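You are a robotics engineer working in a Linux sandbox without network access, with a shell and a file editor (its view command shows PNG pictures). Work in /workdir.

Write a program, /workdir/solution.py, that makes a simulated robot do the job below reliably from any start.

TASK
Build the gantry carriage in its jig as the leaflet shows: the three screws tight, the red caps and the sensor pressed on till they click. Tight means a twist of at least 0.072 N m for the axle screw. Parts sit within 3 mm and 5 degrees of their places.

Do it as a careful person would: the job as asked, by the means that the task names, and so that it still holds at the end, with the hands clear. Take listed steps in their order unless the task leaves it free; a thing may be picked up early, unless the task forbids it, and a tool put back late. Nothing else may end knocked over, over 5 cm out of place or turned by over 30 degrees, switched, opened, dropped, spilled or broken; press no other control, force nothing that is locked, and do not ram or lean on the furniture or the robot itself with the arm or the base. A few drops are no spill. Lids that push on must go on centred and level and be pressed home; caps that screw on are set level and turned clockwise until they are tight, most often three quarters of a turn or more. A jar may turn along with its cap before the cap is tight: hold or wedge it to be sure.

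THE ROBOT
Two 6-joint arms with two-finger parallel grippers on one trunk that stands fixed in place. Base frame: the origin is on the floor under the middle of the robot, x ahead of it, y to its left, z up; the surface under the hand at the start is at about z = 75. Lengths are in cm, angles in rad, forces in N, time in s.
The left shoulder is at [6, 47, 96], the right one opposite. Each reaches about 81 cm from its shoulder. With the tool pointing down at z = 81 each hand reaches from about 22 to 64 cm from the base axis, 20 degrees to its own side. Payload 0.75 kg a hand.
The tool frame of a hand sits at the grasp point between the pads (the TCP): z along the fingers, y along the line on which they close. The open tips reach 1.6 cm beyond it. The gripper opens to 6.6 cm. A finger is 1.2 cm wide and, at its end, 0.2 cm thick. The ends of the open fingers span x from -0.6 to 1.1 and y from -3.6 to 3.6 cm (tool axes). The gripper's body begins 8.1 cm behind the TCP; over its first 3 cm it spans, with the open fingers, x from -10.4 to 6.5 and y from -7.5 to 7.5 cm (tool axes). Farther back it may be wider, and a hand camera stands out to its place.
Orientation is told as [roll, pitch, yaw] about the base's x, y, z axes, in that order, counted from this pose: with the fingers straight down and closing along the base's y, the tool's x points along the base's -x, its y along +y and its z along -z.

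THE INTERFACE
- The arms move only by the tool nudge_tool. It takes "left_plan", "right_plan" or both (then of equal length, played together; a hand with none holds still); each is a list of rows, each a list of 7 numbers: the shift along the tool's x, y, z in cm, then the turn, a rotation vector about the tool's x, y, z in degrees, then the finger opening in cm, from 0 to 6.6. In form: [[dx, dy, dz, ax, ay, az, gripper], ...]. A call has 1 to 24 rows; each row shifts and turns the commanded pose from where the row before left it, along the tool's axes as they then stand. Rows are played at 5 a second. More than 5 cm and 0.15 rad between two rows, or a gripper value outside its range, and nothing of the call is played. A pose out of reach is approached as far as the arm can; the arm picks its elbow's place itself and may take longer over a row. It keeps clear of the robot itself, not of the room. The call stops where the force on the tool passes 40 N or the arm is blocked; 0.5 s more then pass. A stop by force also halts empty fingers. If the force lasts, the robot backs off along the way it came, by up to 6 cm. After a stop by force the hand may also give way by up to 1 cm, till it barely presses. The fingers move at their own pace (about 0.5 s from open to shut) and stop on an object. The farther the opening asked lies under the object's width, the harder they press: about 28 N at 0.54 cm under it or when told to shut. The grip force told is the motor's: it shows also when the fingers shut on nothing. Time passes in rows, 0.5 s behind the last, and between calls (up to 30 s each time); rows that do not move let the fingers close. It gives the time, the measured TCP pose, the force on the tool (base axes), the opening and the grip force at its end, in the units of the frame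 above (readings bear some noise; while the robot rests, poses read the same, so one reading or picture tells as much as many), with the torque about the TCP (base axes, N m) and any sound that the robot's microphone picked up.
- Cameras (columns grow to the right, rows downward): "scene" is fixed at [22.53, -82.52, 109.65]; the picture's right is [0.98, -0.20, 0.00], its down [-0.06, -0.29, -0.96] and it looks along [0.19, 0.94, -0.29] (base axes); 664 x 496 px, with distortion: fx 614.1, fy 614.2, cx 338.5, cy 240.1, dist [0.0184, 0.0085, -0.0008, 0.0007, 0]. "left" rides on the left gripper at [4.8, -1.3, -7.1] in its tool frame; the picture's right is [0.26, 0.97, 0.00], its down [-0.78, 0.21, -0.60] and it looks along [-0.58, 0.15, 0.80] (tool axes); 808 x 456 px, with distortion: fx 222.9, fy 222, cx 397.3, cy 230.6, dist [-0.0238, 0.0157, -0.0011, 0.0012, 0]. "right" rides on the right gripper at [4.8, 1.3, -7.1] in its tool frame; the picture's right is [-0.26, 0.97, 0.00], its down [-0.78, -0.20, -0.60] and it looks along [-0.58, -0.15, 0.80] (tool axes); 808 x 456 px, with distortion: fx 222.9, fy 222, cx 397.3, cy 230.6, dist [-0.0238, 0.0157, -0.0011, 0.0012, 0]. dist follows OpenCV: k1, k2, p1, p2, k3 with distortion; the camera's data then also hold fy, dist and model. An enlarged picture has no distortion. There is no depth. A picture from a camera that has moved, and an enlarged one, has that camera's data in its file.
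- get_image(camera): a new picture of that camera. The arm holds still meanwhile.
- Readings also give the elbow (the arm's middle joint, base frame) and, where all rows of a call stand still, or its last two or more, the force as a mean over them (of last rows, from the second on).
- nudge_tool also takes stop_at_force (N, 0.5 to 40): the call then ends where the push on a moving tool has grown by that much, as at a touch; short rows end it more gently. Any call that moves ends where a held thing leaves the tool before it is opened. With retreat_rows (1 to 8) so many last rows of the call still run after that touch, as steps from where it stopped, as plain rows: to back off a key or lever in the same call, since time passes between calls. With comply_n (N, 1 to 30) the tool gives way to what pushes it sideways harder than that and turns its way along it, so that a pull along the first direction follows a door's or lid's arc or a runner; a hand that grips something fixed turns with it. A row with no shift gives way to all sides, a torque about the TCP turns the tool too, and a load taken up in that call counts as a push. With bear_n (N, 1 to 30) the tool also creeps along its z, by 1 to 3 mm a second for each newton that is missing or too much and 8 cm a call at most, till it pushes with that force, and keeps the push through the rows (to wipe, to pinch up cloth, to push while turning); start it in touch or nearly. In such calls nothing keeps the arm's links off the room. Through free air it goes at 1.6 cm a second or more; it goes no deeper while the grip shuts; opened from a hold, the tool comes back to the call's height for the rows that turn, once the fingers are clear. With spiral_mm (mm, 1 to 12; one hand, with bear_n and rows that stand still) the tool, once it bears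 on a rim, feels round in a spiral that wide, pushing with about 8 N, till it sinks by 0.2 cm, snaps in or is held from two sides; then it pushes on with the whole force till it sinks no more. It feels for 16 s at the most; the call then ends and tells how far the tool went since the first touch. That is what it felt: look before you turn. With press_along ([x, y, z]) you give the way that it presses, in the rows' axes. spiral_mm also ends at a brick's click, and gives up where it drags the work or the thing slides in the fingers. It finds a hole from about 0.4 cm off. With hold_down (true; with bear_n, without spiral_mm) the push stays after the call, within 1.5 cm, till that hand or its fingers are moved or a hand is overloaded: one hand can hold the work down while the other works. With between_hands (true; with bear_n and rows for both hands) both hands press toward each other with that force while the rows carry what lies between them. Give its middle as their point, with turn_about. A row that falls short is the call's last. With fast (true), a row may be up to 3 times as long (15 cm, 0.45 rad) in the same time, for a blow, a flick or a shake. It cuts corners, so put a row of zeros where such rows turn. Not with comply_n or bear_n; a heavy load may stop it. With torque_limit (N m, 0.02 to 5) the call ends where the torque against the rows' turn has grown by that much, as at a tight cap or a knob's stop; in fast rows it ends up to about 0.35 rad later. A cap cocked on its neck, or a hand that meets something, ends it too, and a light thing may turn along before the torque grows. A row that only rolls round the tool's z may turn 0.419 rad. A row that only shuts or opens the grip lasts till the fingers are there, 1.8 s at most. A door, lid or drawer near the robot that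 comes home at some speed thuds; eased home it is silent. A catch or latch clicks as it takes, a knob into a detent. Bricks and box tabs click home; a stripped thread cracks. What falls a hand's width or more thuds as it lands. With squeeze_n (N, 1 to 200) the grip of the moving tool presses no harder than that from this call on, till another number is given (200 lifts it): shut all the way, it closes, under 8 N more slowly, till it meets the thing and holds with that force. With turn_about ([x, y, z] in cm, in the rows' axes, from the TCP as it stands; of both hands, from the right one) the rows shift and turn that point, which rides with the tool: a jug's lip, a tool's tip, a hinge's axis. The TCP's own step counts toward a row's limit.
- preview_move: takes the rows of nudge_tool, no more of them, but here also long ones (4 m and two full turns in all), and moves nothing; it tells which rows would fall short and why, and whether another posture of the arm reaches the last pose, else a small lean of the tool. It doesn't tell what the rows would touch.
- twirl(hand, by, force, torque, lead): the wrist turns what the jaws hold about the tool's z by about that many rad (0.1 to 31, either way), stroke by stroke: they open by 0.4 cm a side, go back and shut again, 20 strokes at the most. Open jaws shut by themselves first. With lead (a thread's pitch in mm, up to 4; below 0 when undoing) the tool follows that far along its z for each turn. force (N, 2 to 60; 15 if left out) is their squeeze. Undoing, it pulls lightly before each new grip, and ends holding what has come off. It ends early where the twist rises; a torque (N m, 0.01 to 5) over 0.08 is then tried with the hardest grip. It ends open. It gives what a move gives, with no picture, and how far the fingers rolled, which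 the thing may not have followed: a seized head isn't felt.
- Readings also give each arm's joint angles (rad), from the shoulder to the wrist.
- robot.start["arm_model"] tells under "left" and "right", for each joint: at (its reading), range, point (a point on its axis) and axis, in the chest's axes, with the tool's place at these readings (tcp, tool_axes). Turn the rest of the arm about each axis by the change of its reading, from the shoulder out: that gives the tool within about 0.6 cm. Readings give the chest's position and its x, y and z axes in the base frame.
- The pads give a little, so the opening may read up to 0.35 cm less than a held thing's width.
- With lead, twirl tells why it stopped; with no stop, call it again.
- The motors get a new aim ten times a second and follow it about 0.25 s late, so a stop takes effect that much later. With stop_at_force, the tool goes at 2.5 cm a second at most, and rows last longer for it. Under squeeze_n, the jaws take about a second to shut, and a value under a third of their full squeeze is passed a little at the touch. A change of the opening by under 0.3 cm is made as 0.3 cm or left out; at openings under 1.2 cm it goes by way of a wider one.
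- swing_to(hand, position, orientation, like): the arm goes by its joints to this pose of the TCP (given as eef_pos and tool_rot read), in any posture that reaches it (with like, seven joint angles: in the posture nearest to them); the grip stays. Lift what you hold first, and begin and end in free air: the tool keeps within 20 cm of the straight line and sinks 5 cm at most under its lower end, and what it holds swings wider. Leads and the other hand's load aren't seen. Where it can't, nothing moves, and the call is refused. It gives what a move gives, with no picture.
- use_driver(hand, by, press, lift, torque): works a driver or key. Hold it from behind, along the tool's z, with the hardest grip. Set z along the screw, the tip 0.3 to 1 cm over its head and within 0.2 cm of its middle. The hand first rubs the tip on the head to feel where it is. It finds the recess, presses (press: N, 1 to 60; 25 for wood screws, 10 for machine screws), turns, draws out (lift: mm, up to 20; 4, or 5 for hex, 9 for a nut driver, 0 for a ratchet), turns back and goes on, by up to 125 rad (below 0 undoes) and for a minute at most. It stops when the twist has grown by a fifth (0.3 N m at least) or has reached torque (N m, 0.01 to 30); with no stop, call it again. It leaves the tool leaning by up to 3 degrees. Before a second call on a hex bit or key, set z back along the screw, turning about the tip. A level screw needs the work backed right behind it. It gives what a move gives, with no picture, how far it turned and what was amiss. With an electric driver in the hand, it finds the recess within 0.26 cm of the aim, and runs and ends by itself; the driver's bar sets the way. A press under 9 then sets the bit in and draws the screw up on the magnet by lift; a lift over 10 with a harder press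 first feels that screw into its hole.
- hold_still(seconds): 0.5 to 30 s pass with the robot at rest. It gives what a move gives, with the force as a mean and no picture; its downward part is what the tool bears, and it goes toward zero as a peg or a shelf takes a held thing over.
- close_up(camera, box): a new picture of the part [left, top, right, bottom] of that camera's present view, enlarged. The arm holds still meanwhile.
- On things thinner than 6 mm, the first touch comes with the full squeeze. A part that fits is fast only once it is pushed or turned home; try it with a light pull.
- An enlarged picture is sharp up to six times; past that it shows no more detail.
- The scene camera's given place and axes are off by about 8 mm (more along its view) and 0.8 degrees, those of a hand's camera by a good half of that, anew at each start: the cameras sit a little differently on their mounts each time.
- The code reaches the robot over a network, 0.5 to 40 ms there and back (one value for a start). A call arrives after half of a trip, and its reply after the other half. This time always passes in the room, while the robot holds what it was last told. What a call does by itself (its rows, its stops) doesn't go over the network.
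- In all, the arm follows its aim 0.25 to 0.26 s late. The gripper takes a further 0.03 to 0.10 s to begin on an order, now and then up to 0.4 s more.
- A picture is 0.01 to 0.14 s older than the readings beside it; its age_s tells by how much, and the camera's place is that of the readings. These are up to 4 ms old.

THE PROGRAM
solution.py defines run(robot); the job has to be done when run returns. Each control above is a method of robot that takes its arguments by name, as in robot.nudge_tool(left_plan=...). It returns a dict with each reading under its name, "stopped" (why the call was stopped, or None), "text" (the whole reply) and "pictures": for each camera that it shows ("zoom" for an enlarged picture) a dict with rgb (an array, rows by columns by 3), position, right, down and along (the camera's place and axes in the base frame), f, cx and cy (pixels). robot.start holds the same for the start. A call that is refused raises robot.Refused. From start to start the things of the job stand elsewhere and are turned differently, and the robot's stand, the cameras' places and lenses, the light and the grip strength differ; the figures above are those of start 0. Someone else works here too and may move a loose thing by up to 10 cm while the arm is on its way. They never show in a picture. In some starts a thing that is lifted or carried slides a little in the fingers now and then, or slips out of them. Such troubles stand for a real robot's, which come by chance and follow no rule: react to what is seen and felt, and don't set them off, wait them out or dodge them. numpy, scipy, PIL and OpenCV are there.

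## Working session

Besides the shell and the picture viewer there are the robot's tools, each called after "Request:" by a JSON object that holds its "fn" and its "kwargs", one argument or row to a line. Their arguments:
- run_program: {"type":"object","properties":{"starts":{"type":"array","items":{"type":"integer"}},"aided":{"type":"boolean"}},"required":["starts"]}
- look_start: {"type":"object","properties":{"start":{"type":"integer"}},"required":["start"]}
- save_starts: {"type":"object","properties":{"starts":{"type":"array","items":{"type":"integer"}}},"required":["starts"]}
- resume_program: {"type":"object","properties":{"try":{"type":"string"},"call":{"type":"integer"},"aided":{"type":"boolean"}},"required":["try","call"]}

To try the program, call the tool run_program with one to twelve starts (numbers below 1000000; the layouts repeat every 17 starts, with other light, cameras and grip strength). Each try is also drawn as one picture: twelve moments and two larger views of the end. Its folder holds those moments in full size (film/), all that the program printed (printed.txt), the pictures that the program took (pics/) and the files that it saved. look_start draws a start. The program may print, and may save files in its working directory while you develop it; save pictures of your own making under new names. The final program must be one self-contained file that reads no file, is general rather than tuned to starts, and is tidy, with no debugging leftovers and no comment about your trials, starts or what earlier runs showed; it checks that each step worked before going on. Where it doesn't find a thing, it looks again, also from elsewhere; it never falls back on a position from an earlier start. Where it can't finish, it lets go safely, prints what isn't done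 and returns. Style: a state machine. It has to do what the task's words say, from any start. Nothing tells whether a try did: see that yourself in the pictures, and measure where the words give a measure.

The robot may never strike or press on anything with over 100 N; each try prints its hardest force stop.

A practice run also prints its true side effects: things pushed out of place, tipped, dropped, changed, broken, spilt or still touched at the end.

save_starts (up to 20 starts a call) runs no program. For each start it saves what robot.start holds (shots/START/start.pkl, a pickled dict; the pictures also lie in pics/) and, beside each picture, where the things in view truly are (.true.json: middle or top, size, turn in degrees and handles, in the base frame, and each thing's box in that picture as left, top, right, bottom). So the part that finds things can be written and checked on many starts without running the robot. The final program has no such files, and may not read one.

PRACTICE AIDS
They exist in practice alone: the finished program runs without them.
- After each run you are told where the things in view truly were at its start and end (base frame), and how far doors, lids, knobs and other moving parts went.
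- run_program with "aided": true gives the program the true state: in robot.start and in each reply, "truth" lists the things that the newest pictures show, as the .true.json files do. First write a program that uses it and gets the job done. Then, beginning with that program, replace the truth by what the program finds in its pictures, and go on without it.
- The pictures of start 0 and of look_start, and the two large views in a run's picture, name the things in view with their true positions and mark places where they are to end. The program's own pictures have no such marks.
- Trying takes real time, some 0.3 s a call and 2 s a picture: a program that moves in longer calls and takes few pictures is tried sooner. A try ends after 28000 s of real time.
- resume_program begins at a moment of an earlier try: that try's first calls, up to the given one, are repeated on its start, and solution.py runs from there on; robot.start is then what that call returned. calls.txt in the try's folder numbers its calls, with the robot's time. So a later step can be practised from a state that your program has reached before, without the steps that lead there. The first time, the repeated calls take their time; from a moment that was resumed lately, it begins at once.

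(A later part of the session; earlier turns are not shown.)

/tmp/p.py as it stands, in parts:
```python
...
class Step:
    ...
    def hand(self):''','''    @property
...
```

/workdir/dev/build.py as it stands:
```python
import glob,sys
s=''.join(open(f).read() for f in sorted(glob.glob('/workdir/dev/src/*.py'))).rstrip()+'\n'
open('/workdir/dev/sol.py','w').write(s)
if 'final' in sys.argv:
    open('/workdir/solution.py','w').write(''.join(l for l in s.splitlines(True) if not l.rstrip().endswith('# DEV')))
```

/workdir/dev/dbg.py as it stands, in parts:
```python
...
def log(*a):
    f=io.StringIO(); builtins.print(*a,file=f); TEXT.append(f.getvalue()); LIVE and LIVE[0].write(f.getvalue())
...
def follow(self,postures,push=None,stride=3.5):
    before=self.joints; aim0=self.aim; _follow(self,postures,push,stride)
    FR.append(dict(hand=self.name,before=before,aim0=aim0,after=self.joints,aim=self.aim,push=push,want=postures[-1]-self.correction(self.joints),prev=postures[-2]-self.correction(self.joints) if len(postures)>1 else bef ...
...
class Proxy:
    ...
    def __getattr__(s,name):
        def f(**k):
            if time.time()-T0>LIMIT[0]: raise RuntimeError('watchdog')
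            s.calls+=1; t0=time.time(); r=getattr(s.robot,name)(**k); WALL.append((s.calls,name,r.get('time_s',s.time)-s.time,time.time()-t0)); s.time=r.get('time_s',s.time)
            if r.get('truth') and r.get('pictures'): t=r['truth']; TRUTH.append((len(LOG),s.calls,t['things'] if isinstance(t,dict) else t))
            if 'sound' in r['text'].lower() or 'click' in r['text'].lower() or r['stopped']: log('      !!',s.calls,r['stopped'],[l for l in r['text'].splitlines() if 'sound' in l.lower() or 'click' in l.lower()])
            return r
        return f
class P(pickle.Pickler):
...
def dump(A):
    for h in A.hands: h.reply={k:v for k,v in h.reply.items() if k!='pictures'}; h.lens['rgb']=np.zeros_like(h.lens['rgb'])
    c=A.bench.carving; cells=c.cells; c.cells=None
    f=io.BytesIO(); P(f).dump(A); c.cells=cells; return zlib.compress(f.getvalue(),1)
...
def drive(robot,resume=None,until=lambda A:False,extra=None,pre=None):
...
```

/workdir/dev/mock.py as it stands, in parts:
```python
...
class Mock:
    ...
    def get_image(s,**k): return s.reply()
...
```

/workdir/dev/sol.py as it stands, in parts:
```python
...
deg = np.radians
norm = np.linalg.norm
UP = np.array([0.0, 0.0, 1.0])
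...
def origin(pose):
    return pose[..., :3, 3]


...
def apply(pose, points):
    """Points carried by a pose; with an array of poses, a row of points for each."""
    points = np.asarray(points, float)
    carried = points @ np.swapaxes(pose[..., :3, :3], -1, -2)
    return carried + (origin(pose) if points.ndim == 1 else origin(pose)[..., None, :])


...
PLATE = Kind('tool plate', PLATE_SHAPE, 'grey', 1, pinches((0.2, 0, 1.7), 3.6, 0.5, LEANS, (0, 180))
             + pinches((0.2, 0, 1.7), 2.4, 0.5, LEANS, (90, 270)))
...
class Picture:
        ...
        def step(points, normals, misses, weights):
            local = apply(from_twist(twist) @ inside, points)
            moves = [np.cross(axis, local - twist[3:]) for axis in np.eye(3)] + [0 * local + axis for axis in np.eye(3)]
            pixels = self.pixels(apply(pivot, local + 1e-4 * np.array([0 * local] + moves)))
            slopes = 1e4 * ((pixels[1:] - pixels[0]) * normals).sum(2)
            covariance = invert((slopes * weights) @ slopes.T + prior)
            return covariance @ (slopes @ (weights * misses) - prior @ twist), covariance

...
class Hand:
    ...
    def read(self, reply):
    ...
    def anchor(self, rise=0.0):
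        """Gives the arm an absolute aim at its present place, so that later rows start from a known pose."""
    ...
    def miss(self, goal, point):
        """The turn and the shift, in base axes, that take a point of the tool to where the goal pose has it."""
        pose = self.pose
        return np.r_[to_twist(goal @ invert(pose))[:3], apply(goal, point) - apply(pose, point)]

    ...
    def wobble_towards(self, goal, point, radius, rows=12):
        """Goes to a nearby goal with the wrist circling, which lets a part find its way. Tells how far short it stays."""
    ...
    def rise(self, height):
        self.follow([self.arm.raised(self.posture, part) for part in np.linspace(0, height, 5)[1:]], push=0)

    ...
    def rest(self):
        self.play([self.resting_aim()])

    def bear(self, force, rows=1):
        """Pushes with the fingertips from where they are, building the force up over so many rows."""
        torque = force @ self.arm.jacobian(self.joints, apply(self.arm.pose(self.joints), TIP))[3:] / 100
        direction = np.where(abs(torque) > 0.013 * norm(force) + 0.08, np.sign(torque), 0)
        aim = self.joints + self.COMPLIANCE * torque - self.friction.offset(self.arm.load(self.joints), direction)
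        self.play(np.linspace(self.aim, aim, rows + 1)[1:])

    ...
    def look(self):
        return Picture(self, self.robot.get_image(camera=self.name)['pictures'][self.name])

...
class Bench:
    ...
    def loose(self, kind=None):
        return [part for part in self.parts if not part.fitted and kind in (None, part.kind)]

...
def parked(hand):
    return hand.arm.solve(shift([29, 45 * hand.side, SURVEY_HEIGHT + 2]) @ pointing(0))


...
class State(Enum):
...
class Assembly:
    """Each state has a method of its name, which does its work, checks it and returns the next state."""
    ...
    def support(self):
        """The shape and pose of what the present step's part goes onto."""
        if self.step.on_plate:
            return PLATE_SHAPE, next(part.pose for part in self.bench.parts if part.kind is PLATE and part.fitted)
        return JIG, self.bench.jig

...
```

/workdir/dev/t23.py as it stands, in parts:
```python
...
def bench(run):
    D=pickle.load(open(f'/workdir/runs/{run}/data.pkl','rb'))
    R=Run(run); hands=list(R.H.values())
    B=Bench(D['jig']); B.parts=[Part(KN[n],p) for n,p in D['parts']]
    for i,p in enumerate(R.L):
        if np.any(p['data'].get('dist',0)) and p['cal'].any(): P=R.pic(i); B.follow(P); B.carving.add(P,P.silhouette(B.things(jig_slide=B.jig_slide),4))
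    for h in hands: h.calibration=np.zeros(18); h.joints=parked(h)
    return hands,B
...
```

```bash
cd /workdir/dev; python3 - <<'E'
s=open('dbg.py').read()
old=s[s.index("            if 'sound' in r['text']"):s.index("            return r\n        return f")]
new='''            odd=[l for l in r['text'].splitlines() if not l.startswith(('time_s','left_','right_','chest ','left joints','right joints','stops so far','stopped in'))] if name in('nudge_tool','swing_to','hold_still') else []
            if odd or r['stopped']: log('      !!',s.calls,(r['stopped'] or '')[:70],odd)
'''
open('dbg.py','w').write(s.replace(old,new))
E
python3 build.py; cat > ../solution.py <<'E'
import sys; sys.path.insert(0,'/workdir/dev')
from dbg import *
import dbg
def heights(A,tag):
    A.hand.look(); T=dbg.TRUTH[-1][2]; p=apply(A.support[1],origin(A.step.place))
    log('   ',tag,[(t['name'],t['foot_top_z']) for t in T if t['name']=='tool plate' or (t['name'] in('home sensor','idler cap','belt idler') and norm(np.array(t['centre'][:2])-p[:2])<2)])
def feel_in(self,tool):
    ok=_feel(self,tool); hand=self.hand; point=origin(self.in_hand)
    if ok and self.part.kind.clicks:
        heights(self,'fitted')
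        for F in (0,5,9,13,17,22):
            if F: hand.bear(-F*UP,rows=3); log('    heldpush',F,10*hand.miss(tool,point)[3:],hand.force); heights(self,'pushed')
            hand.anchor(); hand.rise(0.5); log('    lift',10*hand.miss(tool,point)[3:],hand.force); heights(self,'lifted')
            hand.wobble_towards(tool,point,0.05)
    return ok
_feel=Assembly.feel_in; Assembly.feel_in=feel_in
_insp=Assembly.inspect
def inspect(self):
    heights(self,'inspect'); _insp(self); return State.STEP_DONE
Assembly.inspect=inspect
_prep=Assembly.prepare
def prepare(self):
    r=_prep(self); self.bench.loose(PLATE)[0].fitted=True; S=self.steps; self.steps=[S[-5],S[-2],S[-3]]
    h=self.hands[1]; sh=[]
    for roll,op in((0,2),(90,2),(180-20,0),(-90,4)):
        h.grip=op; q=parked(h); q[5]+=deg(roll); h.follow([q]); h.rest()
        sh.append((h.pose,h.opening,self.robot.get_image(camera='scene')['pictures']['scene']))
    h.follow([parked(h)]); pickle.dump(sh,open('sh.pkl','wb'))
    return r
Assembly.prepare=prepare
def run(robot): LIMIT[0]=1200; drive(robot)
E
```

```text
(no output)
```

Request:
{"fn": "run_program", "kwargs": {
  "starts": [17,29,32],
  "aided": true
}}

```text
start 17: the program ran to its end; ended at 462 s after 413 calls; force stops 1, the hardest at 42 N; side effects: none; picture: runs/051_start17/film.png
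truly, at the start (base frame, cm): round spacer middle [55.0, -5.9, 75.5], turned -25.0 degrees; round spacer middle [23.6, 1.4, 75.5], turned 62.0 degrees; hexagon spacer middle [45.6, 23.0, 75.5], turned 127.0 degrees; round spacer middle [52.0, 10.8, 75.5], turned 9.0 degrees; round spacer middle [37.6, 21.7, 75.5], turned -128.0 degrees; hexagon spacer middle [37.7, 13.6, 75.5], turned -111.0 degrees; guide wheel middle [56.5, -0.2, 75.5], turned 72.0 degrees; guide wheel middle [54.6, 32.6, 75.5], turned 161.0 degrees; guide wheel middle [34.5, 42.1, 75.5], turned 52.0 degrees; tool plate middle [28.4, 22.1, 76.6], turned -91.0 degrees; belt idler middle [32.5, -26.4, 75.7], turned -123.0 degrees; belt idler middle [36.9, -11.9, 75.7], turned 161.0 degrees; axle screw middle [49.8, -12.3, 75.3], turned -17.0 degrees; axle screw middle [31.9, -10.8, 75.3], turned 104.0 degrees; axle screw middle [27.5, -23.9, 75.3], turned -41.0 degrees; idler cap middle [46.5, 16.9, 75.5], turned 5.0 degrees
truly, at the end (base frame, cm): round spacer middle [55.0, -5.9, 75.5], turned -25.0 degrees; round spacer middle [23.6, 1.4, 75.5], turned 62.0 degrees; hexagon spacer middle [45.6, 23.0, 75.5], turned 127.0 degrees; round spacer middle [52.0, 10.8, 75.5], turned 9.0 degrees; round spacer middle [37.6, 21.7, 75.5], turned -128.0 degrees; hexagon spacer middle [37.7, 13.6, 75.5], turned -111.0 degrees; guide wheel middle [56.5, -0.2, 75.5], turned 72.0 degrees; guide wheel middle [54.6, 32.6, 75.5], turned 161.0 degrees; guide wheel middle [34.5, 42.1, 75.5], turned 52.0 degrees; tool plate middle [28.3, 22.3, 76.6], turned -88.0 degrees; belt idler middle [32.5, -26.4, 75.7], turned -123.0 degrees; belt idler middle [26.2, 26.0, 76.6], turned -20.0 degrees; axle screw middle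 [49.8, -12.3, 75.3], turned -17.0 degrees; axle screw middle [31.9, -10.8, 75.3], turned 104.0 degrees; axle screw middle [27.5, -23.9, 75.3], turned -41.0 degrees; idler cap middle [26.2, 26.0, 77.9], turned -57.0 degrees
left 0 DONE calls 413 cpu 26 wall 558 recov 1 | way [[29.0, -45.0, 106.0], [29.0, -45.0, 103.0], [29.0, -45.0, 103.0]] 3.5

start 29: the program ran to its end; ended at 448 s after 401 calls; force stops 1, the hardest at 42 N; side effects: none; picture: runs/051_start29/film.png
truly, at the start (base frame, cm): round spacer middle [45.6, 31.6, 75.5], turned -162.0 degrees; round spacer middle [25.9, 2.5, 75.5], turned -40.0 degrees; hexagon spacer middle [52.6, 16.5, 75.5], turned -66.0 degrees; round spacer middle [39.1, 28.6, 75.5], turned -146.0 degrees; round spacer middle [47.9, -16.2, 75.5], turned 180.0 degrees; hexagon spacer middle [43.1, 25.1, 75.5], turned 66.0 degrees; guide wheel middle [52.5, -3.1, 75.5], turned -168.0 degrees; guide wheel middle [56.2, 3.2, 75.5], turned 18.0 degrees; guide wheel middle [39.3, 10.0, 75.5], turned -23.0 degrees; tool plate middle [27.4, 14.7, 76.6], turned -89.0 degrees; belt idler middle [33.4, -32.2, 75.7], turned 136.0 degrees; belt idler middle [27.5, -18.3, 75.7], turned -112.0 degrees; axle screw middle [35.0, -19.3, 75.3], turned -147.0 degrees; axle screw middle [52.5, -8.3, 75.3], turned 90.0 degrees; axle screw middle [48.5, -11.7, 75.3], turned 88.0 degrees; idler cap middle [56.7, -13.8, 75.5], turned -101.0 degrees
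truly, at the end (base frame, cm): round spacer middle [45.6, 31.6, 75.5], turned -162.0 degrees; round spacer middle [25.9, 2.5, 75.5], turned -40.0 degrees; hexagon spacer middle [52.6, 16.5, 75.5], turned -66.0 degrees; round spacer middle [39.1, 28.6, 75.5], turned -146.0 degrees; round spacer middle [47.9, -16.2, 75.5], turned 180.0 degrees; hexagon spacer middle [43.1, 25.1, 75.5], turned 66.0 degrees; guide wheel middle [52.5, -3.1, 75.5], turned -168.0 degrees; guide wheel middle [56.2, 3.2, 75.5], turned 18.0 degrees; guide wheel middle [39.3, 10.0, 75.5], turned -23.0 degrees; tool plate middle [27.6, 14.5, 76.6], turned -88.0 degrees; belt idler middle [33.4, -32.2, 75.7], turned 136.0 degrees; belt idler middle [25.4, 18.2, 76.6], turned 97.0 degrees; axle screw middle [35.0, -19.3, 75.3], turned -147.0 degrees; axle screw middle [52.5, -8.3, 75.3], turned 90.0 degrees; axle screw middle [48.5, -11.7, 75.3], turned 88.0 degrees; idler cap middle [56.7, -13.8, 75.5], turned -101.0 degrees
left 0 DONE calls 401 cpu 24 wall 537 recov 0 | way [[29.0, -45.0, 106.0], [29.0, -45.0, 103.0], [29.0, -45.0, 103.0]] 3.5

start 32: the program ran to its end; ended at 493 s after 430 calls; force stops 0; side effects: none; picture: runs/051_start32/film.png
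truly, at the start (base frame, cm): round spacer middle [46.3, 6.6, 75.5], turned 81.0 degrees; round spacer middle [38.2, -16.2, 75.5], turned -166.0 degrees; hexagon spacer middle [27.1, 0.6, 75.5], turned -81.0 degrees; round spacer middle [41.1, 10.6, 75.5], turned 105.0 degrees; round spacer middle [27.3, 5.0, 75.5], turned 139.0 degrees; hexagon spacer middle [46.3, 11.0, 75.5], turned 16.0 degrees; guide wheel middle [26.5, -10.8, 75.5], turned -28.0 degrees; guide wheel middle [36.3, 34.8, 75.5], turned -108.0 degrees; guide wheel middle [46.7, 32.7, 75.5], turned 67.0 degrees; tool plate middle [28.2, 17.9, 76.6], turned -86.0 degrees; belt idler middle [50.9, -6.7, 75.7], turned 110.0 degrees; belt idler middle [32.0, -27.8, 75.7], turned -143.0 degrees; axle screw middle [23.1, -18.7, 75.3], turned -54.0 degrees; axle screw middle [39.1, -35.6, 75.3], turned -56.0 degrees; axle screw middle [39.2, -40.9, 75.3], turned 1.0 degrees; idler cap middle [53.9, -15.3, 75.5], turned 111.0 degrees
truly, at the end (base frame, cm): round spacer middle [46.3, 6.6, 75.5], turned 81.0 degrees; round spacer middle [38.2, -16.2, 75.5], turned -166.0 degrees; hexagon spacer middle [27.1, 0.6, 75.5], turned -81.0 degrees; round spacer middle [41.1, 10.6, 75.5], turned 105.0 degrees; round spacer middle [27.3, 5.0, 75.5], turned 139.0 degrees; hexagon spacer middle [46.3, 11.0, 75.5], turned 16.0 degrees; guide wheel middle [26.5, -10.8, 75.5], turned -28.0 degrees; guide wheel middle [36.3, 34.8, 75.5], turned -108.0 degrees; guide wheel middle [46.7, 32.7, 75.5], turned 67.0 degrees; tool plate middle [27.9, 18.2, 76.6], turned -86.0 degrees; belt idler middle [25.7, 21.9, 76.6], turned -59.0 degrees; belt idler middle [32.0, -27.8, 75.7], turned -143.0 degrees; axle screw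 middle [23.1, -18.7, 75.3], turned -54.0 degrees; axle screw middle [39.1, -35.6, 75.3], turned -56.0 degrees; axle screw middle [39.2, -40.9, 75.3], turned 1.0 degrees; idler cap middle [53.9, -15.3, 75.5], turned 111.0 degrees
left 0 DONE calls 430 cpu 25 wall 581 recov 0 | way [[29.0, -45.0, 106.0], [29.0, -45.0, 103.0], [29.0, -45.0, 103.0]] 3.5
```

```bash
cd /workdir; ls; ls runs | tail -20; cat solution.py | tail -90
```

```text
dev
pics
runs
shots
solution.py
start0
v
049_start111
049_start112
049_start115
049_start116
049_start117
050_start119
050_start120
050_start121
050_start122
050_start123
050_start124
050_start125
050_start126
050_start131
050_start132
050_start134
050_start135
051_start17
051_start29
051_start32
import sys; sys.path.insert(0,'/workdir/dev')
from dbg import *
import dbg
def heights(A,tag):
    A.hand.look(); T=dbg.TRUTH[-1][2]; p=apply(A.support[1],origin(A.step.place))
    log('   ',tag,[(t['name'],t['foot_top_z']) for t in T if t['name']=='tool plate' or (t['name'] in('home sensor','idler cap','belt idler') and norm(np.array(t['centre'][:2])-p[:2])<2)])
def feel_in(self,tool):
    ok=_feel(self,tool); hand=self.hand; point=origin(self.in_hand)
    if ok and self.part.kind.clicks:
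        heights(self,'fitted')
        for F in (0,5,9,13,17,22):
            if F: hand.bear(-F*UP,rows=3); log('    heldpush',F,10*hand.miss(tool,point)[3:],hand.force); heights(self,'pushed')
            hand.anchor(); hand.rise(0.5); log('    lift',10*hand.miss(tool,point)[3:],hand.force); heights(self,'lifted')
            hand.wobble_towards(tool,point,0.05)
    return ok
_feel=Assembly.feel_in; Assembly.feel_in=feel_in
_insp=Assembly.inspect
def inspect(self):
    heights(self,'inspect'); _insp(self); return State.STEP_DONE
Assembly.inspect=inspect
_prep=Assembly.prepare
def prepare(self):
    r=_prep(self); self.bench.loose(PLATE)[0].fitted=True; S=self.steps; self.steps=[S[-5],S[-2],S[-3]]
    h=self.hands[1]; sh=[]
    for roll,op in((0,2),(90,2),(180-20,0),(-90,4)):
        h.grip=op; q=parked(h); q[5]+=deg(roll); h.follow([q]); h.rest()
        sh.append((h.pose,h.opening,self.robot.get_image(camera='scene')['pictures']['scene']))
    h.follow([parked(h)]); pickle.dump(sh,open('sh.pkl','wb'))
    return r
Assembly.prepare=prepare
def run(robot): LIMIT[0]=1200; drive(robot)
```

```bash
cd /workdir; for r in runs/051_*; do echo == $r; grep -v '^$' $r/printed.txt | cut -c1-260 | tail -70; done
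```

```text
== runs/051_start17
left 0 DONE calls 413 cpu 26 wall 558 recov 1 | way [[29.0, -45.0, 106.0], [29.0, -45.0, 103.0], [29.0, -45.0, 103.0]] 3.5
== runs/051_start29
left 0 DONE calls 401 cpu 24 wall 537 recov 0 | way [[29.0, -45.0, 106.0], [29.0, -45.0, 103.0], [29.0, -45.0, 103.0]] 3.5
== runs/051_start32
left 0 DONE calls 430 cpu 25 wall 581 recov 0 | way [[29.0, -45.0, 106.0], [29.0, -45.0, 103.0], [29.0, -45.0, 103.0]] 3.5
```

```bash
cd /workdir; cat dev/lg; ls runs/051_start17; cat dev/dbg.py
```

```text
#!/bin/bash
# lg RUN [from-pattern] : the log without servo steps
sed -n "/${2:-.}/,\$p" /workdir/runs/$1/log.txt | grep -v "^      ${3:-step}" | awk '/^      pic/{p=$2;next} /^(      way|APPROACH|PICK|NEXT_STEP|INSPECT)/{next} {sub(/^ +/," ");gsub(/ +/," ");print $0 (p?" " p:"");p=""}' | cut -c1-150
calls.txt
data.pkl
film
film.png
fr.pkl
img
log.txt
marks.pkl
pics
printed.txt
sh.pkl
solution.py
wall.pkl
# development helpers (not part of the final program)
import os,sys,pickle,time,io,copy,traceback,zlib,builtins; sys.path.insert(0,'/workdir/dev')
import sol
from sol import *
np.set_printoptions(precision=2,suppress=True,linewidth=220)
LOG=[]; TEXT=[]; LIVE=[]; T0=time.time()
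def log(*a):
    f=io.StringIO(); builtins.print(*a,file=f); TEXT.append(f.getvalue()); LIVE and LIVE[0].write(f.getvalue())
sol.print=log
_init=Picture.__init__
def init(self,hand,data):
    _init(self,hand,data)
    if data is not hand.lens:
        d=dict(data); os.makedirs('img',exist_ok=True); cv2.imwrite('img/%d.jpg'%len(LOG),d['rgb'],[cv2.IMWRITE_JPEG_QUALITY,98,cv2.IMWRITE_JPEG_SAMPLING_FACTOR,cv2.IMWRITE_JPEG_SAMPLING_FACTOR_444]); d['rgb']=None
        self.index=len(LOG); LOG.append(dict(hand=hand.name,joints=hand.joints,opening=hand.opening,data=d,cal=hand.calibration,fits=[],time=hand.reply['time_s']))
        log('      pic #%d'%self.index)
Picture.__init__=init
NAMES={id(s):k.name for k in KINDS for s in (k.shape,k.close_shape)}; NAMES[id(JIG)]='jig'
def note(self,name,m):
    if hasattr(self,'index'): LOG[self.index]['fits'].append((name,m.pose,m.score))
    return m
_match=Picture.match; _ms=Picture.match_screw
Picture.match=lambda self,shape,*a,**k: note(self,NAMES.get(id(shape),'fingers'),_match(self,shape,*a,**k))
Picture.match_screw=lambda self,*a,**k: note(self,'axle screw',_ms(self,*a,**k))
FR=[]; WALL=[]; TRUTH=[]; LIMIT=[900]
_learn=Friction.learn; _follow=Hand.follow
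def follow(self,postures,push=None,stride=3.5):
    before=self.joints; aim0=self.aim; _follow(self,postures,push,stride)
    FR.append(dict(hand=self.name,before=before,aim0=aim0,after=self.joints,aim=self.aim,push=push,want=postures[-1]-self.correction(self.joints),prev=postures[-2]-self.correction(self.joints) if len(postures)>1 else before,load=self.arm.load(self.joints),time=self.reply['time_s'],force=self.force))
Hand.follow=follow
class Proxy:
    def __init__(s,robot,calls=0): s.robot=robot; s.calls=calls; s.start=robot.start; s.Refused=robot.Refused; s.time=0
    def __getattr__(s,name):
        def f(**k):
            if time.time()-T0>LIMIT[0]: raise RuntimeError('watchdog')
            s.calls+=1; t0=time.time(); r=getattr(s.robot,name)(**k); WALL.append((s.calls,name,r.get('time_s',s.time)-s.time,time.time()-t0)); s.time=r.get('time_s',s.time)
            if r.get('truth') and r.get('pictures'): t=r['truth']; TRUTH.append((len(LOG),s.calls,t['things'] if isinstance(t,dict) else t))
            odd=[l for l in r['text'].splitlines() if not l.startswith(('time_s','left_','right_','chest ','left joints','right joints','stops so far','stopped in'))] if name in('nudge_tool','swing_to','hold_still') else []
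            if odd or r['stopped']: log('      !!',s.calls,(r['stopped'] or '')[:70],odd)
            return r
        return f
class P(pickle.Pickler):
    def persistent_id(s,o):
        if isinstance(o,Proxy): return 'robot'
        if isinstance(o,Kind): return 'K'+o.name
        if isinstance(o,Shape) and o in dict(JIG_FITTINGS): return 'F%d'%list(dict(JIG_FITTINGS)).index(o)
        if isinstance(o,State): return 'S'+o.name
class U(pickle.Unpickler):
    def persistent_load(s,i): return s.proxy if i=='robot' else JIG_FITTINGS[int(i[1])][0] if i[0]=='F' else State[i[1:]] if i[0]=='S' else next(k for k in KINDS if k.name==i[1:])
def dump(A):
    for h in A.hands: h.reply={k:v for k,v in h.reply.items() if k!='pictures'}; h.lens['rgb']=np.zeros_like(h.lens['rgb'])
    c=A.bench.carving; cells=c.cells; c.cells=None
    f=io.BytesIO(); P(f).dump(A); c.cells=cells; return zlib.compress(f.getvalue(),1)
def load(run,call,proxy=None):
    u=U(io.BytesIO(zlib.decompress(pickle.load(open(f'/workdir/runs/{run}/marks.pkl','rb'))[call]))); u.proxy=proxy; A=u.load()
    A.bench.carving.cells=Carving(A.bench.level).cells
    S={x.name:x for x in leaflet()}; A.steps=list(S.values())[list(S).index(A.steps[0].name):] if A.steps else []; A.step=A.step and S[A.step.name]
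    class R0: start=pickle.load(open(f'/workdir/runs/{run}/data.pkl','rb'))['start']
    F=Assembly(R0)
    if 'hand' not in vars(A) and A.move: A.hand,A.part=A.move.hand,A.move.part
    for h in A.hands:
        if h.friction.state.shape!=Friction().state.shape: h.friction=Friction()
    for new,old in ((F,A),*zip(F.hands,A.hands)):
        for k,v in vars(new).items():
            if not hasattr(old,k): setattr(old,k,v)
    return A
def drive(robot,resume=None,until=lambda A:False,extra=None,pre=None):
    LIVE.append(open('log.txt','w',buffering=1))
    R=Proxy(robot,resume[-1] if resume else 0); marks={}; A=load(*resume[:2],R) if resume else Assembly(R)
    if resume and len(resume)>2:
        for h in A.hands: h.read(robot.start); h.aim=h.resting_aim()
    if resume:
        for h in A.hands: h.reply['time_s']=0
    if pre: pre(A)
    try:
        while A.state is not State.DONE and not until(A):
            if A.bench: marks[R.calls]=dump(A)
            log(A.state.name,'call',R.calls,'t',R.time,'w',round(time.time()-T0),A.step.name if A.step and A.state.name in('PLAN','TAKE_STANCE') else '')
            A.advance()
        if extra: marks[R.calls]=dump(A); log('EXTRA call',R.calls); extra(A)
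    except Trouble as e: log('TROUBLE',e)
    except Exception: log(traceback.format_exc()[-900:])
    finally:
        pickle.dump(marks,open('marks.pkl','wb')); pickle.dump(FR,open('fr.pkl','wb')); pickle.dump(WALL,open('wall.pkl','wb'))
        start=dict(robot.start)
        if resume: start=pickle.load(open(f'/workdir/runs/{resume[0]}/data.pkl','rb'))['start']
        pickle.dump(dict(pics=LOG,start=start,truth=TRUTH,**(dict(parts=[(p.kind.name,p.pose) for p in A.bench.parts],jig=A.bench.jig,heights=A.bench.carving.heights(A.bench.things())) if A.bench else dict(jig=None))),open('data.pkl','wb'))
        print('left',len(A.steps),A.state.name,'calls',R.calls,'cpu',round(time.process_time()),'wall',round(time.time()-T0),'recov',sum(t.startswith('RECOVER') for t in TEXT),'|',TEXT[-1].strip()[-150:])
```

```bash
cd /workdir; for r in runs/051_*; do echo == $r; grep -E "fitted|heldpush|pushed|lift|inspect|!!|push|TAKE_STANCE|RECOV" $r/log.txt | sed 's/  */ /g' | cut -c1-170; done
```

```text
== runs/051_start17
 inspect [('tool plate', [75.0, 78.1]), ('belt idler', [75.9, 77.3])]
 inspected 0.83 [ 0.32 0.36 -2.39] [-0.25 0.41 1.14] 0
 fitted [('tool plate', [75.0, 78.1]), ('belt idler', [75.9, 77.3]), ('idler cap', [77.4, 78.5])]
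 lift [ 0.3 0.39 -6.41] [ 2.4 -0.7 -4.2]
 lifted [('tool plate', [75.0, 78.1]), ('belt idler', [75.9, 77.3]), ('idler cap', [77.9, 79.0])]
 heldpush 5 [ 0.26 0.26 -1.73] [ 0.3 0.5 12.8]
 pushed [('tool plate', [75.0, 78.1]), ('belt idler', [75.9, 77.3]), ('idler cap', [77.4, 78.5])]
 lift [ 0.54 0.63 -6.3 ] [ 1.1 -0.9 -4.3]
 lifted [('tool plate', [75.0, 78.1]), ('belt idler', [75.9, 77.3]), ('idler cap', [77.9, 79.0])]
 !! 217 ['heard: snap']
 heldpush 9 [ 0.83 0.22 -0.62] [ 1.8 -1.3 15.6]
 pushed [('tool plate', [75.0, 78.1]), ('belt idler', [75.9, 77.3]), ('idler cap', [77.3, 78.4])]
 lift [ 1.61 -0.2 -3.71] [ 2.2 -2. -7.5]
 lifted [('tool plate', [75.0, 78.5]), ('belt idler', [76.2, 77.7]), ('idler cap', [77.6, 78.8])]
 heldpush 13 [ 1.13 -0.38 -0.73] [ 0.5 -1.8 20. ]
 pushed [('tool plate', [75.0, 78.1]), ('belt idler', [75.9, 77.3]), ('idler cap', [77.3, 78.4])]
 lift [ 1.81 -0.5 -3.92] [ 1.4 -0.4 -7.5]
 lifted [('tool plate', [75.0, 78.6]), ('belt idler', [76.2, 77.7]), ('idler cap', [77.6, 78.8])]
 heldpush 17 [ 1.99 -1.27 -0.42] [-0.5 -0.8 21.5]
 pushed [('tool plate', [75.0, 78.1]), ('belt idler', [75.9, 77.3]), ('idler cap', [77.3, 78.4])]
 lift [ 3.52 -1.85 -3.52] [ 0.4 -1. -7.5]
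 lifted [('tool plate', [75.0, 78.5]), ('belt idler', [76.1, 77.6]), ('idler cap', [77.6, 78.7])]
 heldpush 22 [ 2.75 -1.89 0.84] [ 0.1 -0.3 27. ]
 pushed [('tool plate', [75.0, 78.1]), ('belt idler', [75.9, 77.3]), ('idler cap', [77.3, 78.4])]
 lift [ 3.05 -1.99 -2.94] [ 2.1 -2.1 -7.7]
 lifted [('tool plate', [75.0, 78.7]), ('belt idler', [76.2, 77.7]), ('idler cap', [77.7, 78.8])]
 push left 10 [ 0.27 -0.92 0.11] [ 1.6 -1.7 16.6] 0
 push left 16 [ 0.26 -0.88 0.21] [ 0.2 0.1 23.2] 0
 push left 21 [ 0.15 -0.86 0.21] [-0.6 0.3 30.6] 0
 !! 252 stopped in row 3 (left hand): the force on the tool passed its limit a []
 inspect [('tool plate', [75.0, 78.1]), ('belt idler', [75.9, 77.3]), ('idler cap', [77.3, 78.4])]
 inspected 1.00 [-0.12 -0.22 0.87] [ 0.06 -0.3 -0.35] 0
RECOVER call 300 t 334.6 w 385 
 fitted [('tool plate', [75.0, 78.1])]
 lift [ 0.91 0.11 -8.21] [-0.1 -0.2 -4.5]
 lifted [('tool plate', [75.0, 78.1])]
 heldpush 5 [ 0.14 0.02 -2.63] [-1.4 3.2 12.4]
 pushed [('tool plate', [75.0, 78.1])]
 lift [ 0.34 0.43 -8.83] [ 0.1 -0.3 -4. ]
 lifted [('tool plate', [75.0, 78.1])]
 !! 364 ['heard: snap']
 heldpush 9 [ 0.38 -0.22 -1.72] [-2.4 2.2 14.1]
 pushed [('tool plate', [75.0, 78.1])]
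 lift [ 0.94 -1.17 -4.82] [ 0.6 -0.5 -8.3]
 lifted [('tool plate', [75.2, 78.6])]
 heldpush 13 [-0.52 0.06 -1.42] [-0.6 1.9 20.5]
 pushed [('tool plate', [75.0, 78.1])]
 lift [ 0.31 -0.38 -4.13] [ 0.2 -0.6 -8.8]
 lifted [('tool plate', [75.2, 78.4])]
 heldpush 17 [-0.31 -0.38 -1.34] [-1.3 1.3 25. ]
 pushed [('tool plate', [75.0, 78.1])]
 lift [ 0.36 -0.79 -4.14] [ 0.5 -0.3 -8.9]
 lifted [('tool plate', [75.2, 78.4])]
 heldpush 22 [-0.77 -0.22 -1.41] [-1.1 1.2 29.1]
 pushed [('tool plate', [75.0, 78.1])]
 lift [-0.68 -0.67 -5.01] [ 2. -0.8 -8.6]
 lifted [('tool plate', [75.4, 78.5])]
 push left 10 [ 0.59 -0.72 -0.04] [ 0.9 -0.8 13.1] 0
 push left 16 [ 0.38 -0.8 0.06] [ 0.3 -1.1 22.3] 0
 push left 21 [ 0.39 -0.72 0.06] [ 1.5 -0.9 30.7] 0
 push left 25 [ 0.38 -0.92 0.06] [-0.8 0.6 30.4] 0
 push left 28 [ 0.38 -0.92 0.06] [ 0.2 0. 37.2] 0
 push left 31 [ 0.3 -1.05 0.07] [-1.7 2.1 35.6] 0
 inspect [('tool plate', [75.0, 78.1])]
 inspected 0.81 [-0.39 0.44 1.07] [ 0.68 -0.02 0.19] 0
== runs/051_start29
 inspect [('tool plate', [75.0, 78.1]), ('belt idler', [75.9, 77.3])]
 inspected 0.76 [ 0.22 0.09 -1.15] [-0.21 0.2 0.25] 0
 fitted [('tool plate', [75.0, 78.1]), ('belt idler', [75.9, 77.3])]
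 lift [ -3.07 -1.96 -10.73] [ 7. 13.5 -5.9]
 lifted [('tool plate', [75.0, 78.1]), ('belt idler', [75.9, 77.3])]
 heldpush 5 [-0.08 1.76 -1.24] [ 3.6 10. 8.7]
 pushed [('tool plate', [75.0, 78.1]), ('belt idler', [75.9, 77.3])]
 lift [ 0.74 2.58 -10.09] [ 5.9 12.6 -4.7]
 lifted [('tool plate', [75.0, 78.1]), ('belt idler', [75.9, 77.3])]
 !! 225 ['heard: snap']
 heldpush 9 [ 0.01 1.18 -0.26] [-1.6 -1.2 10.1]
 pushed [('tool plate', [75.0, 78.1]), ('belt idler', [75.9, 77.3])]
 lift [ 0.31 3.29 -2.84] [ 6.2 16.1 -7.8]
 lifted [('tool plate', [75.0, 78.5]), ('belt idler', [76.1, 77.6])]
 heldpush 13 [ 0.04 1.1 -0.2 ] [ 3.4 8.4 15.9]
 pushed [('tool plate', [75.0, 78.1]), ('belt idler', [75.9, 77.3])]
 lift [ 1.94 3.58 -1.41] [ 6.6 16.3 -7.8]
 lifted [('tool plate', [75.0, 78.3]), ('belt idler', [76.0, 77.5])]
 heldpush 17 [ 0.08 1.54 -0.71] [ 1.6 5.4 22.6]
 pushed [('tool plate', [75.0, 78.1]), ('belt idler', [75.9, 77.3])]
 lift [ 1.36 4.09 -1.46] [ 6. 16.7 -8.3]
 lifted [('tool plate', [75.0, 78.3]), ('belt idler', [76.0, 77.4])]
 heldpush 22 [-0.62 2.17 -0.6 ] [-4.4 -3.3 27.2]
 pushed [('tool plate', [75.0, 78.1]), ('belt idler', [75.9, 77.3])]
 lift [ 1.66 5.78 -1.27] [ 7.7 15.5 -7.5]
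 lifted [('tool plate', [75.0, 78.2]), ('belt idler', [76.0, 77.4])]
 push left 10 [-0.02 -0.42 -0.36] [ 1. -2.1 19.4] 0
 push left 16 [ 0.02 -0.5 -0.36] [ 2.3 -2.6 24.5] 0
 push left 21 [-0.09 -0.49 -0.36] [ 1.6 -1.3 31.2] 0
 push left 25 [-0.19 -0.49 -0.36] [ 0.1 -1.6 38.4] 0
 push left 28 [-0.07 -0.57 -0.37] [-0.5 0.2 37. ] 0
 !! 266 stopped in row 3 (left hand): the force on the tool passed its limit a []
 inspect [('tool plate', [75.0, 78.1]), ('belt idler', [75.9, 77.3])]
 inspected 1.00 [ 0.18 -0.54 0.66] [-0.19 -0.27 -1.25] 0
 fitted [('tool plate', [75.0, 78.1])]
 lift [-0.86 0.91 -7.58] [ 0.1 -1.1 -4.4]
 lifted [('tool plate', [75.0, 78.1])]
 heldpush 5 [-0.23 -0.69 -1.1 ] [-0.9 0.9 7.1]
 pushed [('tool plate', [75.0, 78.1])]
 lift [-0.81 -0.25 -6.91] [-0.1 -0.1 -4.4]
 lifted [('tool plate', [75.0, 78.1])]
 heldpush 9 [-2.3 1.39 -6.53] [-3.6 4. 17.5]
 pushed [('tool plate', [75.0, 78.1])]
 lift [ -1.71 1.9 -11.39] [-0.7 1. -4.8]
 lifted [('tool plate', [75.0, 78.1])]
 heldpush 13 [-2.17 2.26 -6.67] [-3.6 4.4 21. ]
 pushed [('tool plate', [75.0, 78.1])]
 lift [ -2.92 3.76 -11.31] [-0.4 -0.2 -4. ]
 lifted [('tool plate', [75.0, 78.1])]
 heldpush 17 [-2.65 2.96 -6.81] [-3.5 4.4 23.8]
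 pushed [('tool plate', [75.0, 78.1])]
 lift [ -2.18 3.41 -12.57] [-1.5 0.2 -4.3]
 lifted [('tool plate', [75.0, 78.1])]
 heldpush 22 [-3.02 1.94 -6.86] [-4. 3.3 29. ]
 pushed [('tool plate', [75.0, 78.1])]
 lift [ -2.67 2.98 -11.8 ] [ 1.1 -1.2 -4.6]
 lifted [('tool plate', [75.0, 78.1])]
 push left 10 [-0.42 0.97 -1.48] [ 1.8 -0.8 14.6] 0
 !! 385 ['heard: snap']
 push left 16 [-0.58 0.82 -0.48] [ 1.5 -1.6 22. ] 0
 push left 21 [-0.54 0.8 -0.48] [-1.8 2.8 24.9] 0
 push left 25 [-0.64 0.8 -0.48] [-2.4 3.4 29.4] 0
 push left 28 [-0.62 0.67 -0.47] [-2.6 3.8 34.6] 0
 push left 31 [-0.72 0.77 -0.57] [-4.6 5.4 36.1] 0
 inspect [('tool plate', [75.0, 78.1])]
 inspected 0.75 [-0.33 -0.2 0.61] [-1.11 0.16 -0.48] 0
== runs/051_start32
 inspect [('tool plate', [75.0, 78.1]), ('belt idler', [75.9, 77.3])]
 inspected 0.82 [ 0.44 0.21 -2.9 ] [-1.61 0.98 0.09] 0
 fitted [('tool plate', [75.0, 78.1]), ('belt idler', [75.9, 77.3])]
 lift [ 0.22 -0.56 -5.29] [ 2.5 -2.3 -3.8]
 lifted [('tool plate', [75.0, 78.1]), ('belt idler', [75.9, 77.3])]
 heldpush 5 [ 0.94 -0.95 -1.08] [ 0.5 0.4 12.6]
 pushed [('tool plate', [75.0, 78.1]), ('belt idler', [75.9, 77.3])]
 lift [ 1.08 -1.58 -5.2 ] [ 5.5 -7.2 -3.8]
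 lifted [('tool plate', [75.0, 78.1]), ('belt idler', [75.9, 77.3])]
 !! 249 ['heard: snap']
 heldpush 9 [ 0.72 -0.71 -0.26] [ 0.9 0.5 17. ]
 pushed [('tool plate', [75.0, 78.1]), ('belt idler', [75.9, 77.3])]
 lift [ 1.47 -2. -2.75] [ 4.6 -6. -7. ]
 lifted [('tool plate', [75.0, 78.4]), ('belt idler', [76.1, 77.6])]
 heldpush 13 [ 1.53 -2.12 -0.08] [ 2.1 -2. 24.5]
 pushed [('tool plate', [75.0, 78.1]), ('belt idler', [75.9, 77.3])]
 lift [ 2.79 -3.47 -2.28] [ 4.2 -6.4 -7. ]
 lifted [('tool plate', [75.0, 78.4]), ('belt idler', [76.1, 77.5])]
 heldpush 17 [ 0.46 -2.44 0.3 ] [ 2.7 -2.6 26.6]
 pushed [('tool plate', [75.0, 78.1]), ('belt idler', [75.9, 77.3])]
 lift [ 0.8 -2.7 -1.31] [ 5. -5.7 -7.5]
 lifted [('tool plate', [75.0, 78.3]), ('belt idler', [76.0, 77.4])]
 heldpush 22 [-2.18 -0.04 2.16] [ 2. -3.1 31.7]
 pushed [('tool plate', [75.0, 78.1]), ('belt idler', [75.9, 77.3])]
 lift [-2.06 -0.71 -0.49] [ 4.9 -4.9 -7.5]
 lifted [('tool plate', [75.0, 78.4]), ('belt idler', [76.1, 77.6])]
 push left 10 [0.44 0.01 0.17] [ 1.9 -1.6 15.6] 0
 push left 16 [0.53 0.13 0.18] [ 1.8 -1.4 20.7] 0
 push left 21 [0.43 0.13 0.28] [-0.3 -0.7 26. ] 0
 push left 25 [0.55 0.29 0.35] [ 0. -0.4 29.4] 0
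 push left 28 [0.55 0.29 0.35] [ 0.7 -0.7 32.7] 0
 push left 31 [0.61 0.29 0.42] [-1.5 3.4 34.8] 0
 inspect [('tool plate', [75.0, 78.1]), ('belt idler', [75.9, 77.3])]
 inspected 1.00 [ 0.12 -0.52 0.68] [-0.15 -0.35 -0.4 ] 0
 fitted [('tool plate', [75.0, 78.1])]
 lift [-0.33 0.07 -8.35] [ 1.1 0. -4.5]
 lifted [('tool plate', [75.0, 78.1])]
 heldpush 5 [-0.39 0.01 -4.94] [ 2.5 -1.7 11.1]
 pushed [('tool plate', [75.0, 78.1])]
 lift [ 0.03 -0.68 -13.03] [-0.5 0. -3.8]
 lifted [('tool plate', [75.0, 78.1])]
 heldpush 9 [ 1.37 -1.26 -0.35] [ 0.9 0. 13.3]
 pushed [('tool plate', [75.0, 78.1])]
 lift [ 1.38 -0.64 -8.09] [ 0.8 -0.5 -5.6]
 lifted [('tool plate', [75.0, 78.1])]
 heldpush 13 [ 1.31 -0.44 -4.68] [ 2.9 -2. 19.5]
 pushed [('tool plate', [75.0, 78.1])]
 lift [ 0.09 0.69 -12.8 ] [ 2.9 -2.3 -3.9]
 lifted [('tool plate', [75.0, 78.1])]
 heldpush 17 [ 0.66 -0.05 -5.15] [ 2.6 -1.8 22.6]
 pushed [('tool plate', [75.0, 78.1])]
 lift [ 0.42 0.33 -12.64] [ 3. -2.2 -3.3]
 lifted [('tool plate', [75.0, 78.1])]
 heldpush 22 [-0.58 0.72 -5.59] [ 1.5 -0.1 28.2]
 pushed [('tool plate', [75.0, 78.1])]
 lift [ -1.19 1.46 -14.01] [ 3.6 -1.5 -3.9]
 lifted [('tool plate', [75.0, 78.1])]
 push left 10 [-0.74 -0.84 -1.24] [ 0.1 -1.3 14.7] 0
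 !! 414 ['heard: snap']
 push left 16 [-0.54 -0.67 -0.26] [-1.1 -0.2 19.5] 0
 push left 21 [-0.55 -0.57 -0.16] [-1.2 0. 26.9] 0
 push left 25 [-0.5 -0.53 -0.09] [-2.2 1.7 30.3] 0
 push left 28 [-0.49 -0.55 -0.1 ] [ 1.5 -0.9 31.9] 0
 push left 31 [-0.4 -0.43 0.01] [-1. 0.6 35.8] 0
 inspect [('tool plate', [75.0, 78.1])]
 inspected 0.85 [-0.21 0.33 0.32] [ 0.39 0.25 -0.61] 0
```

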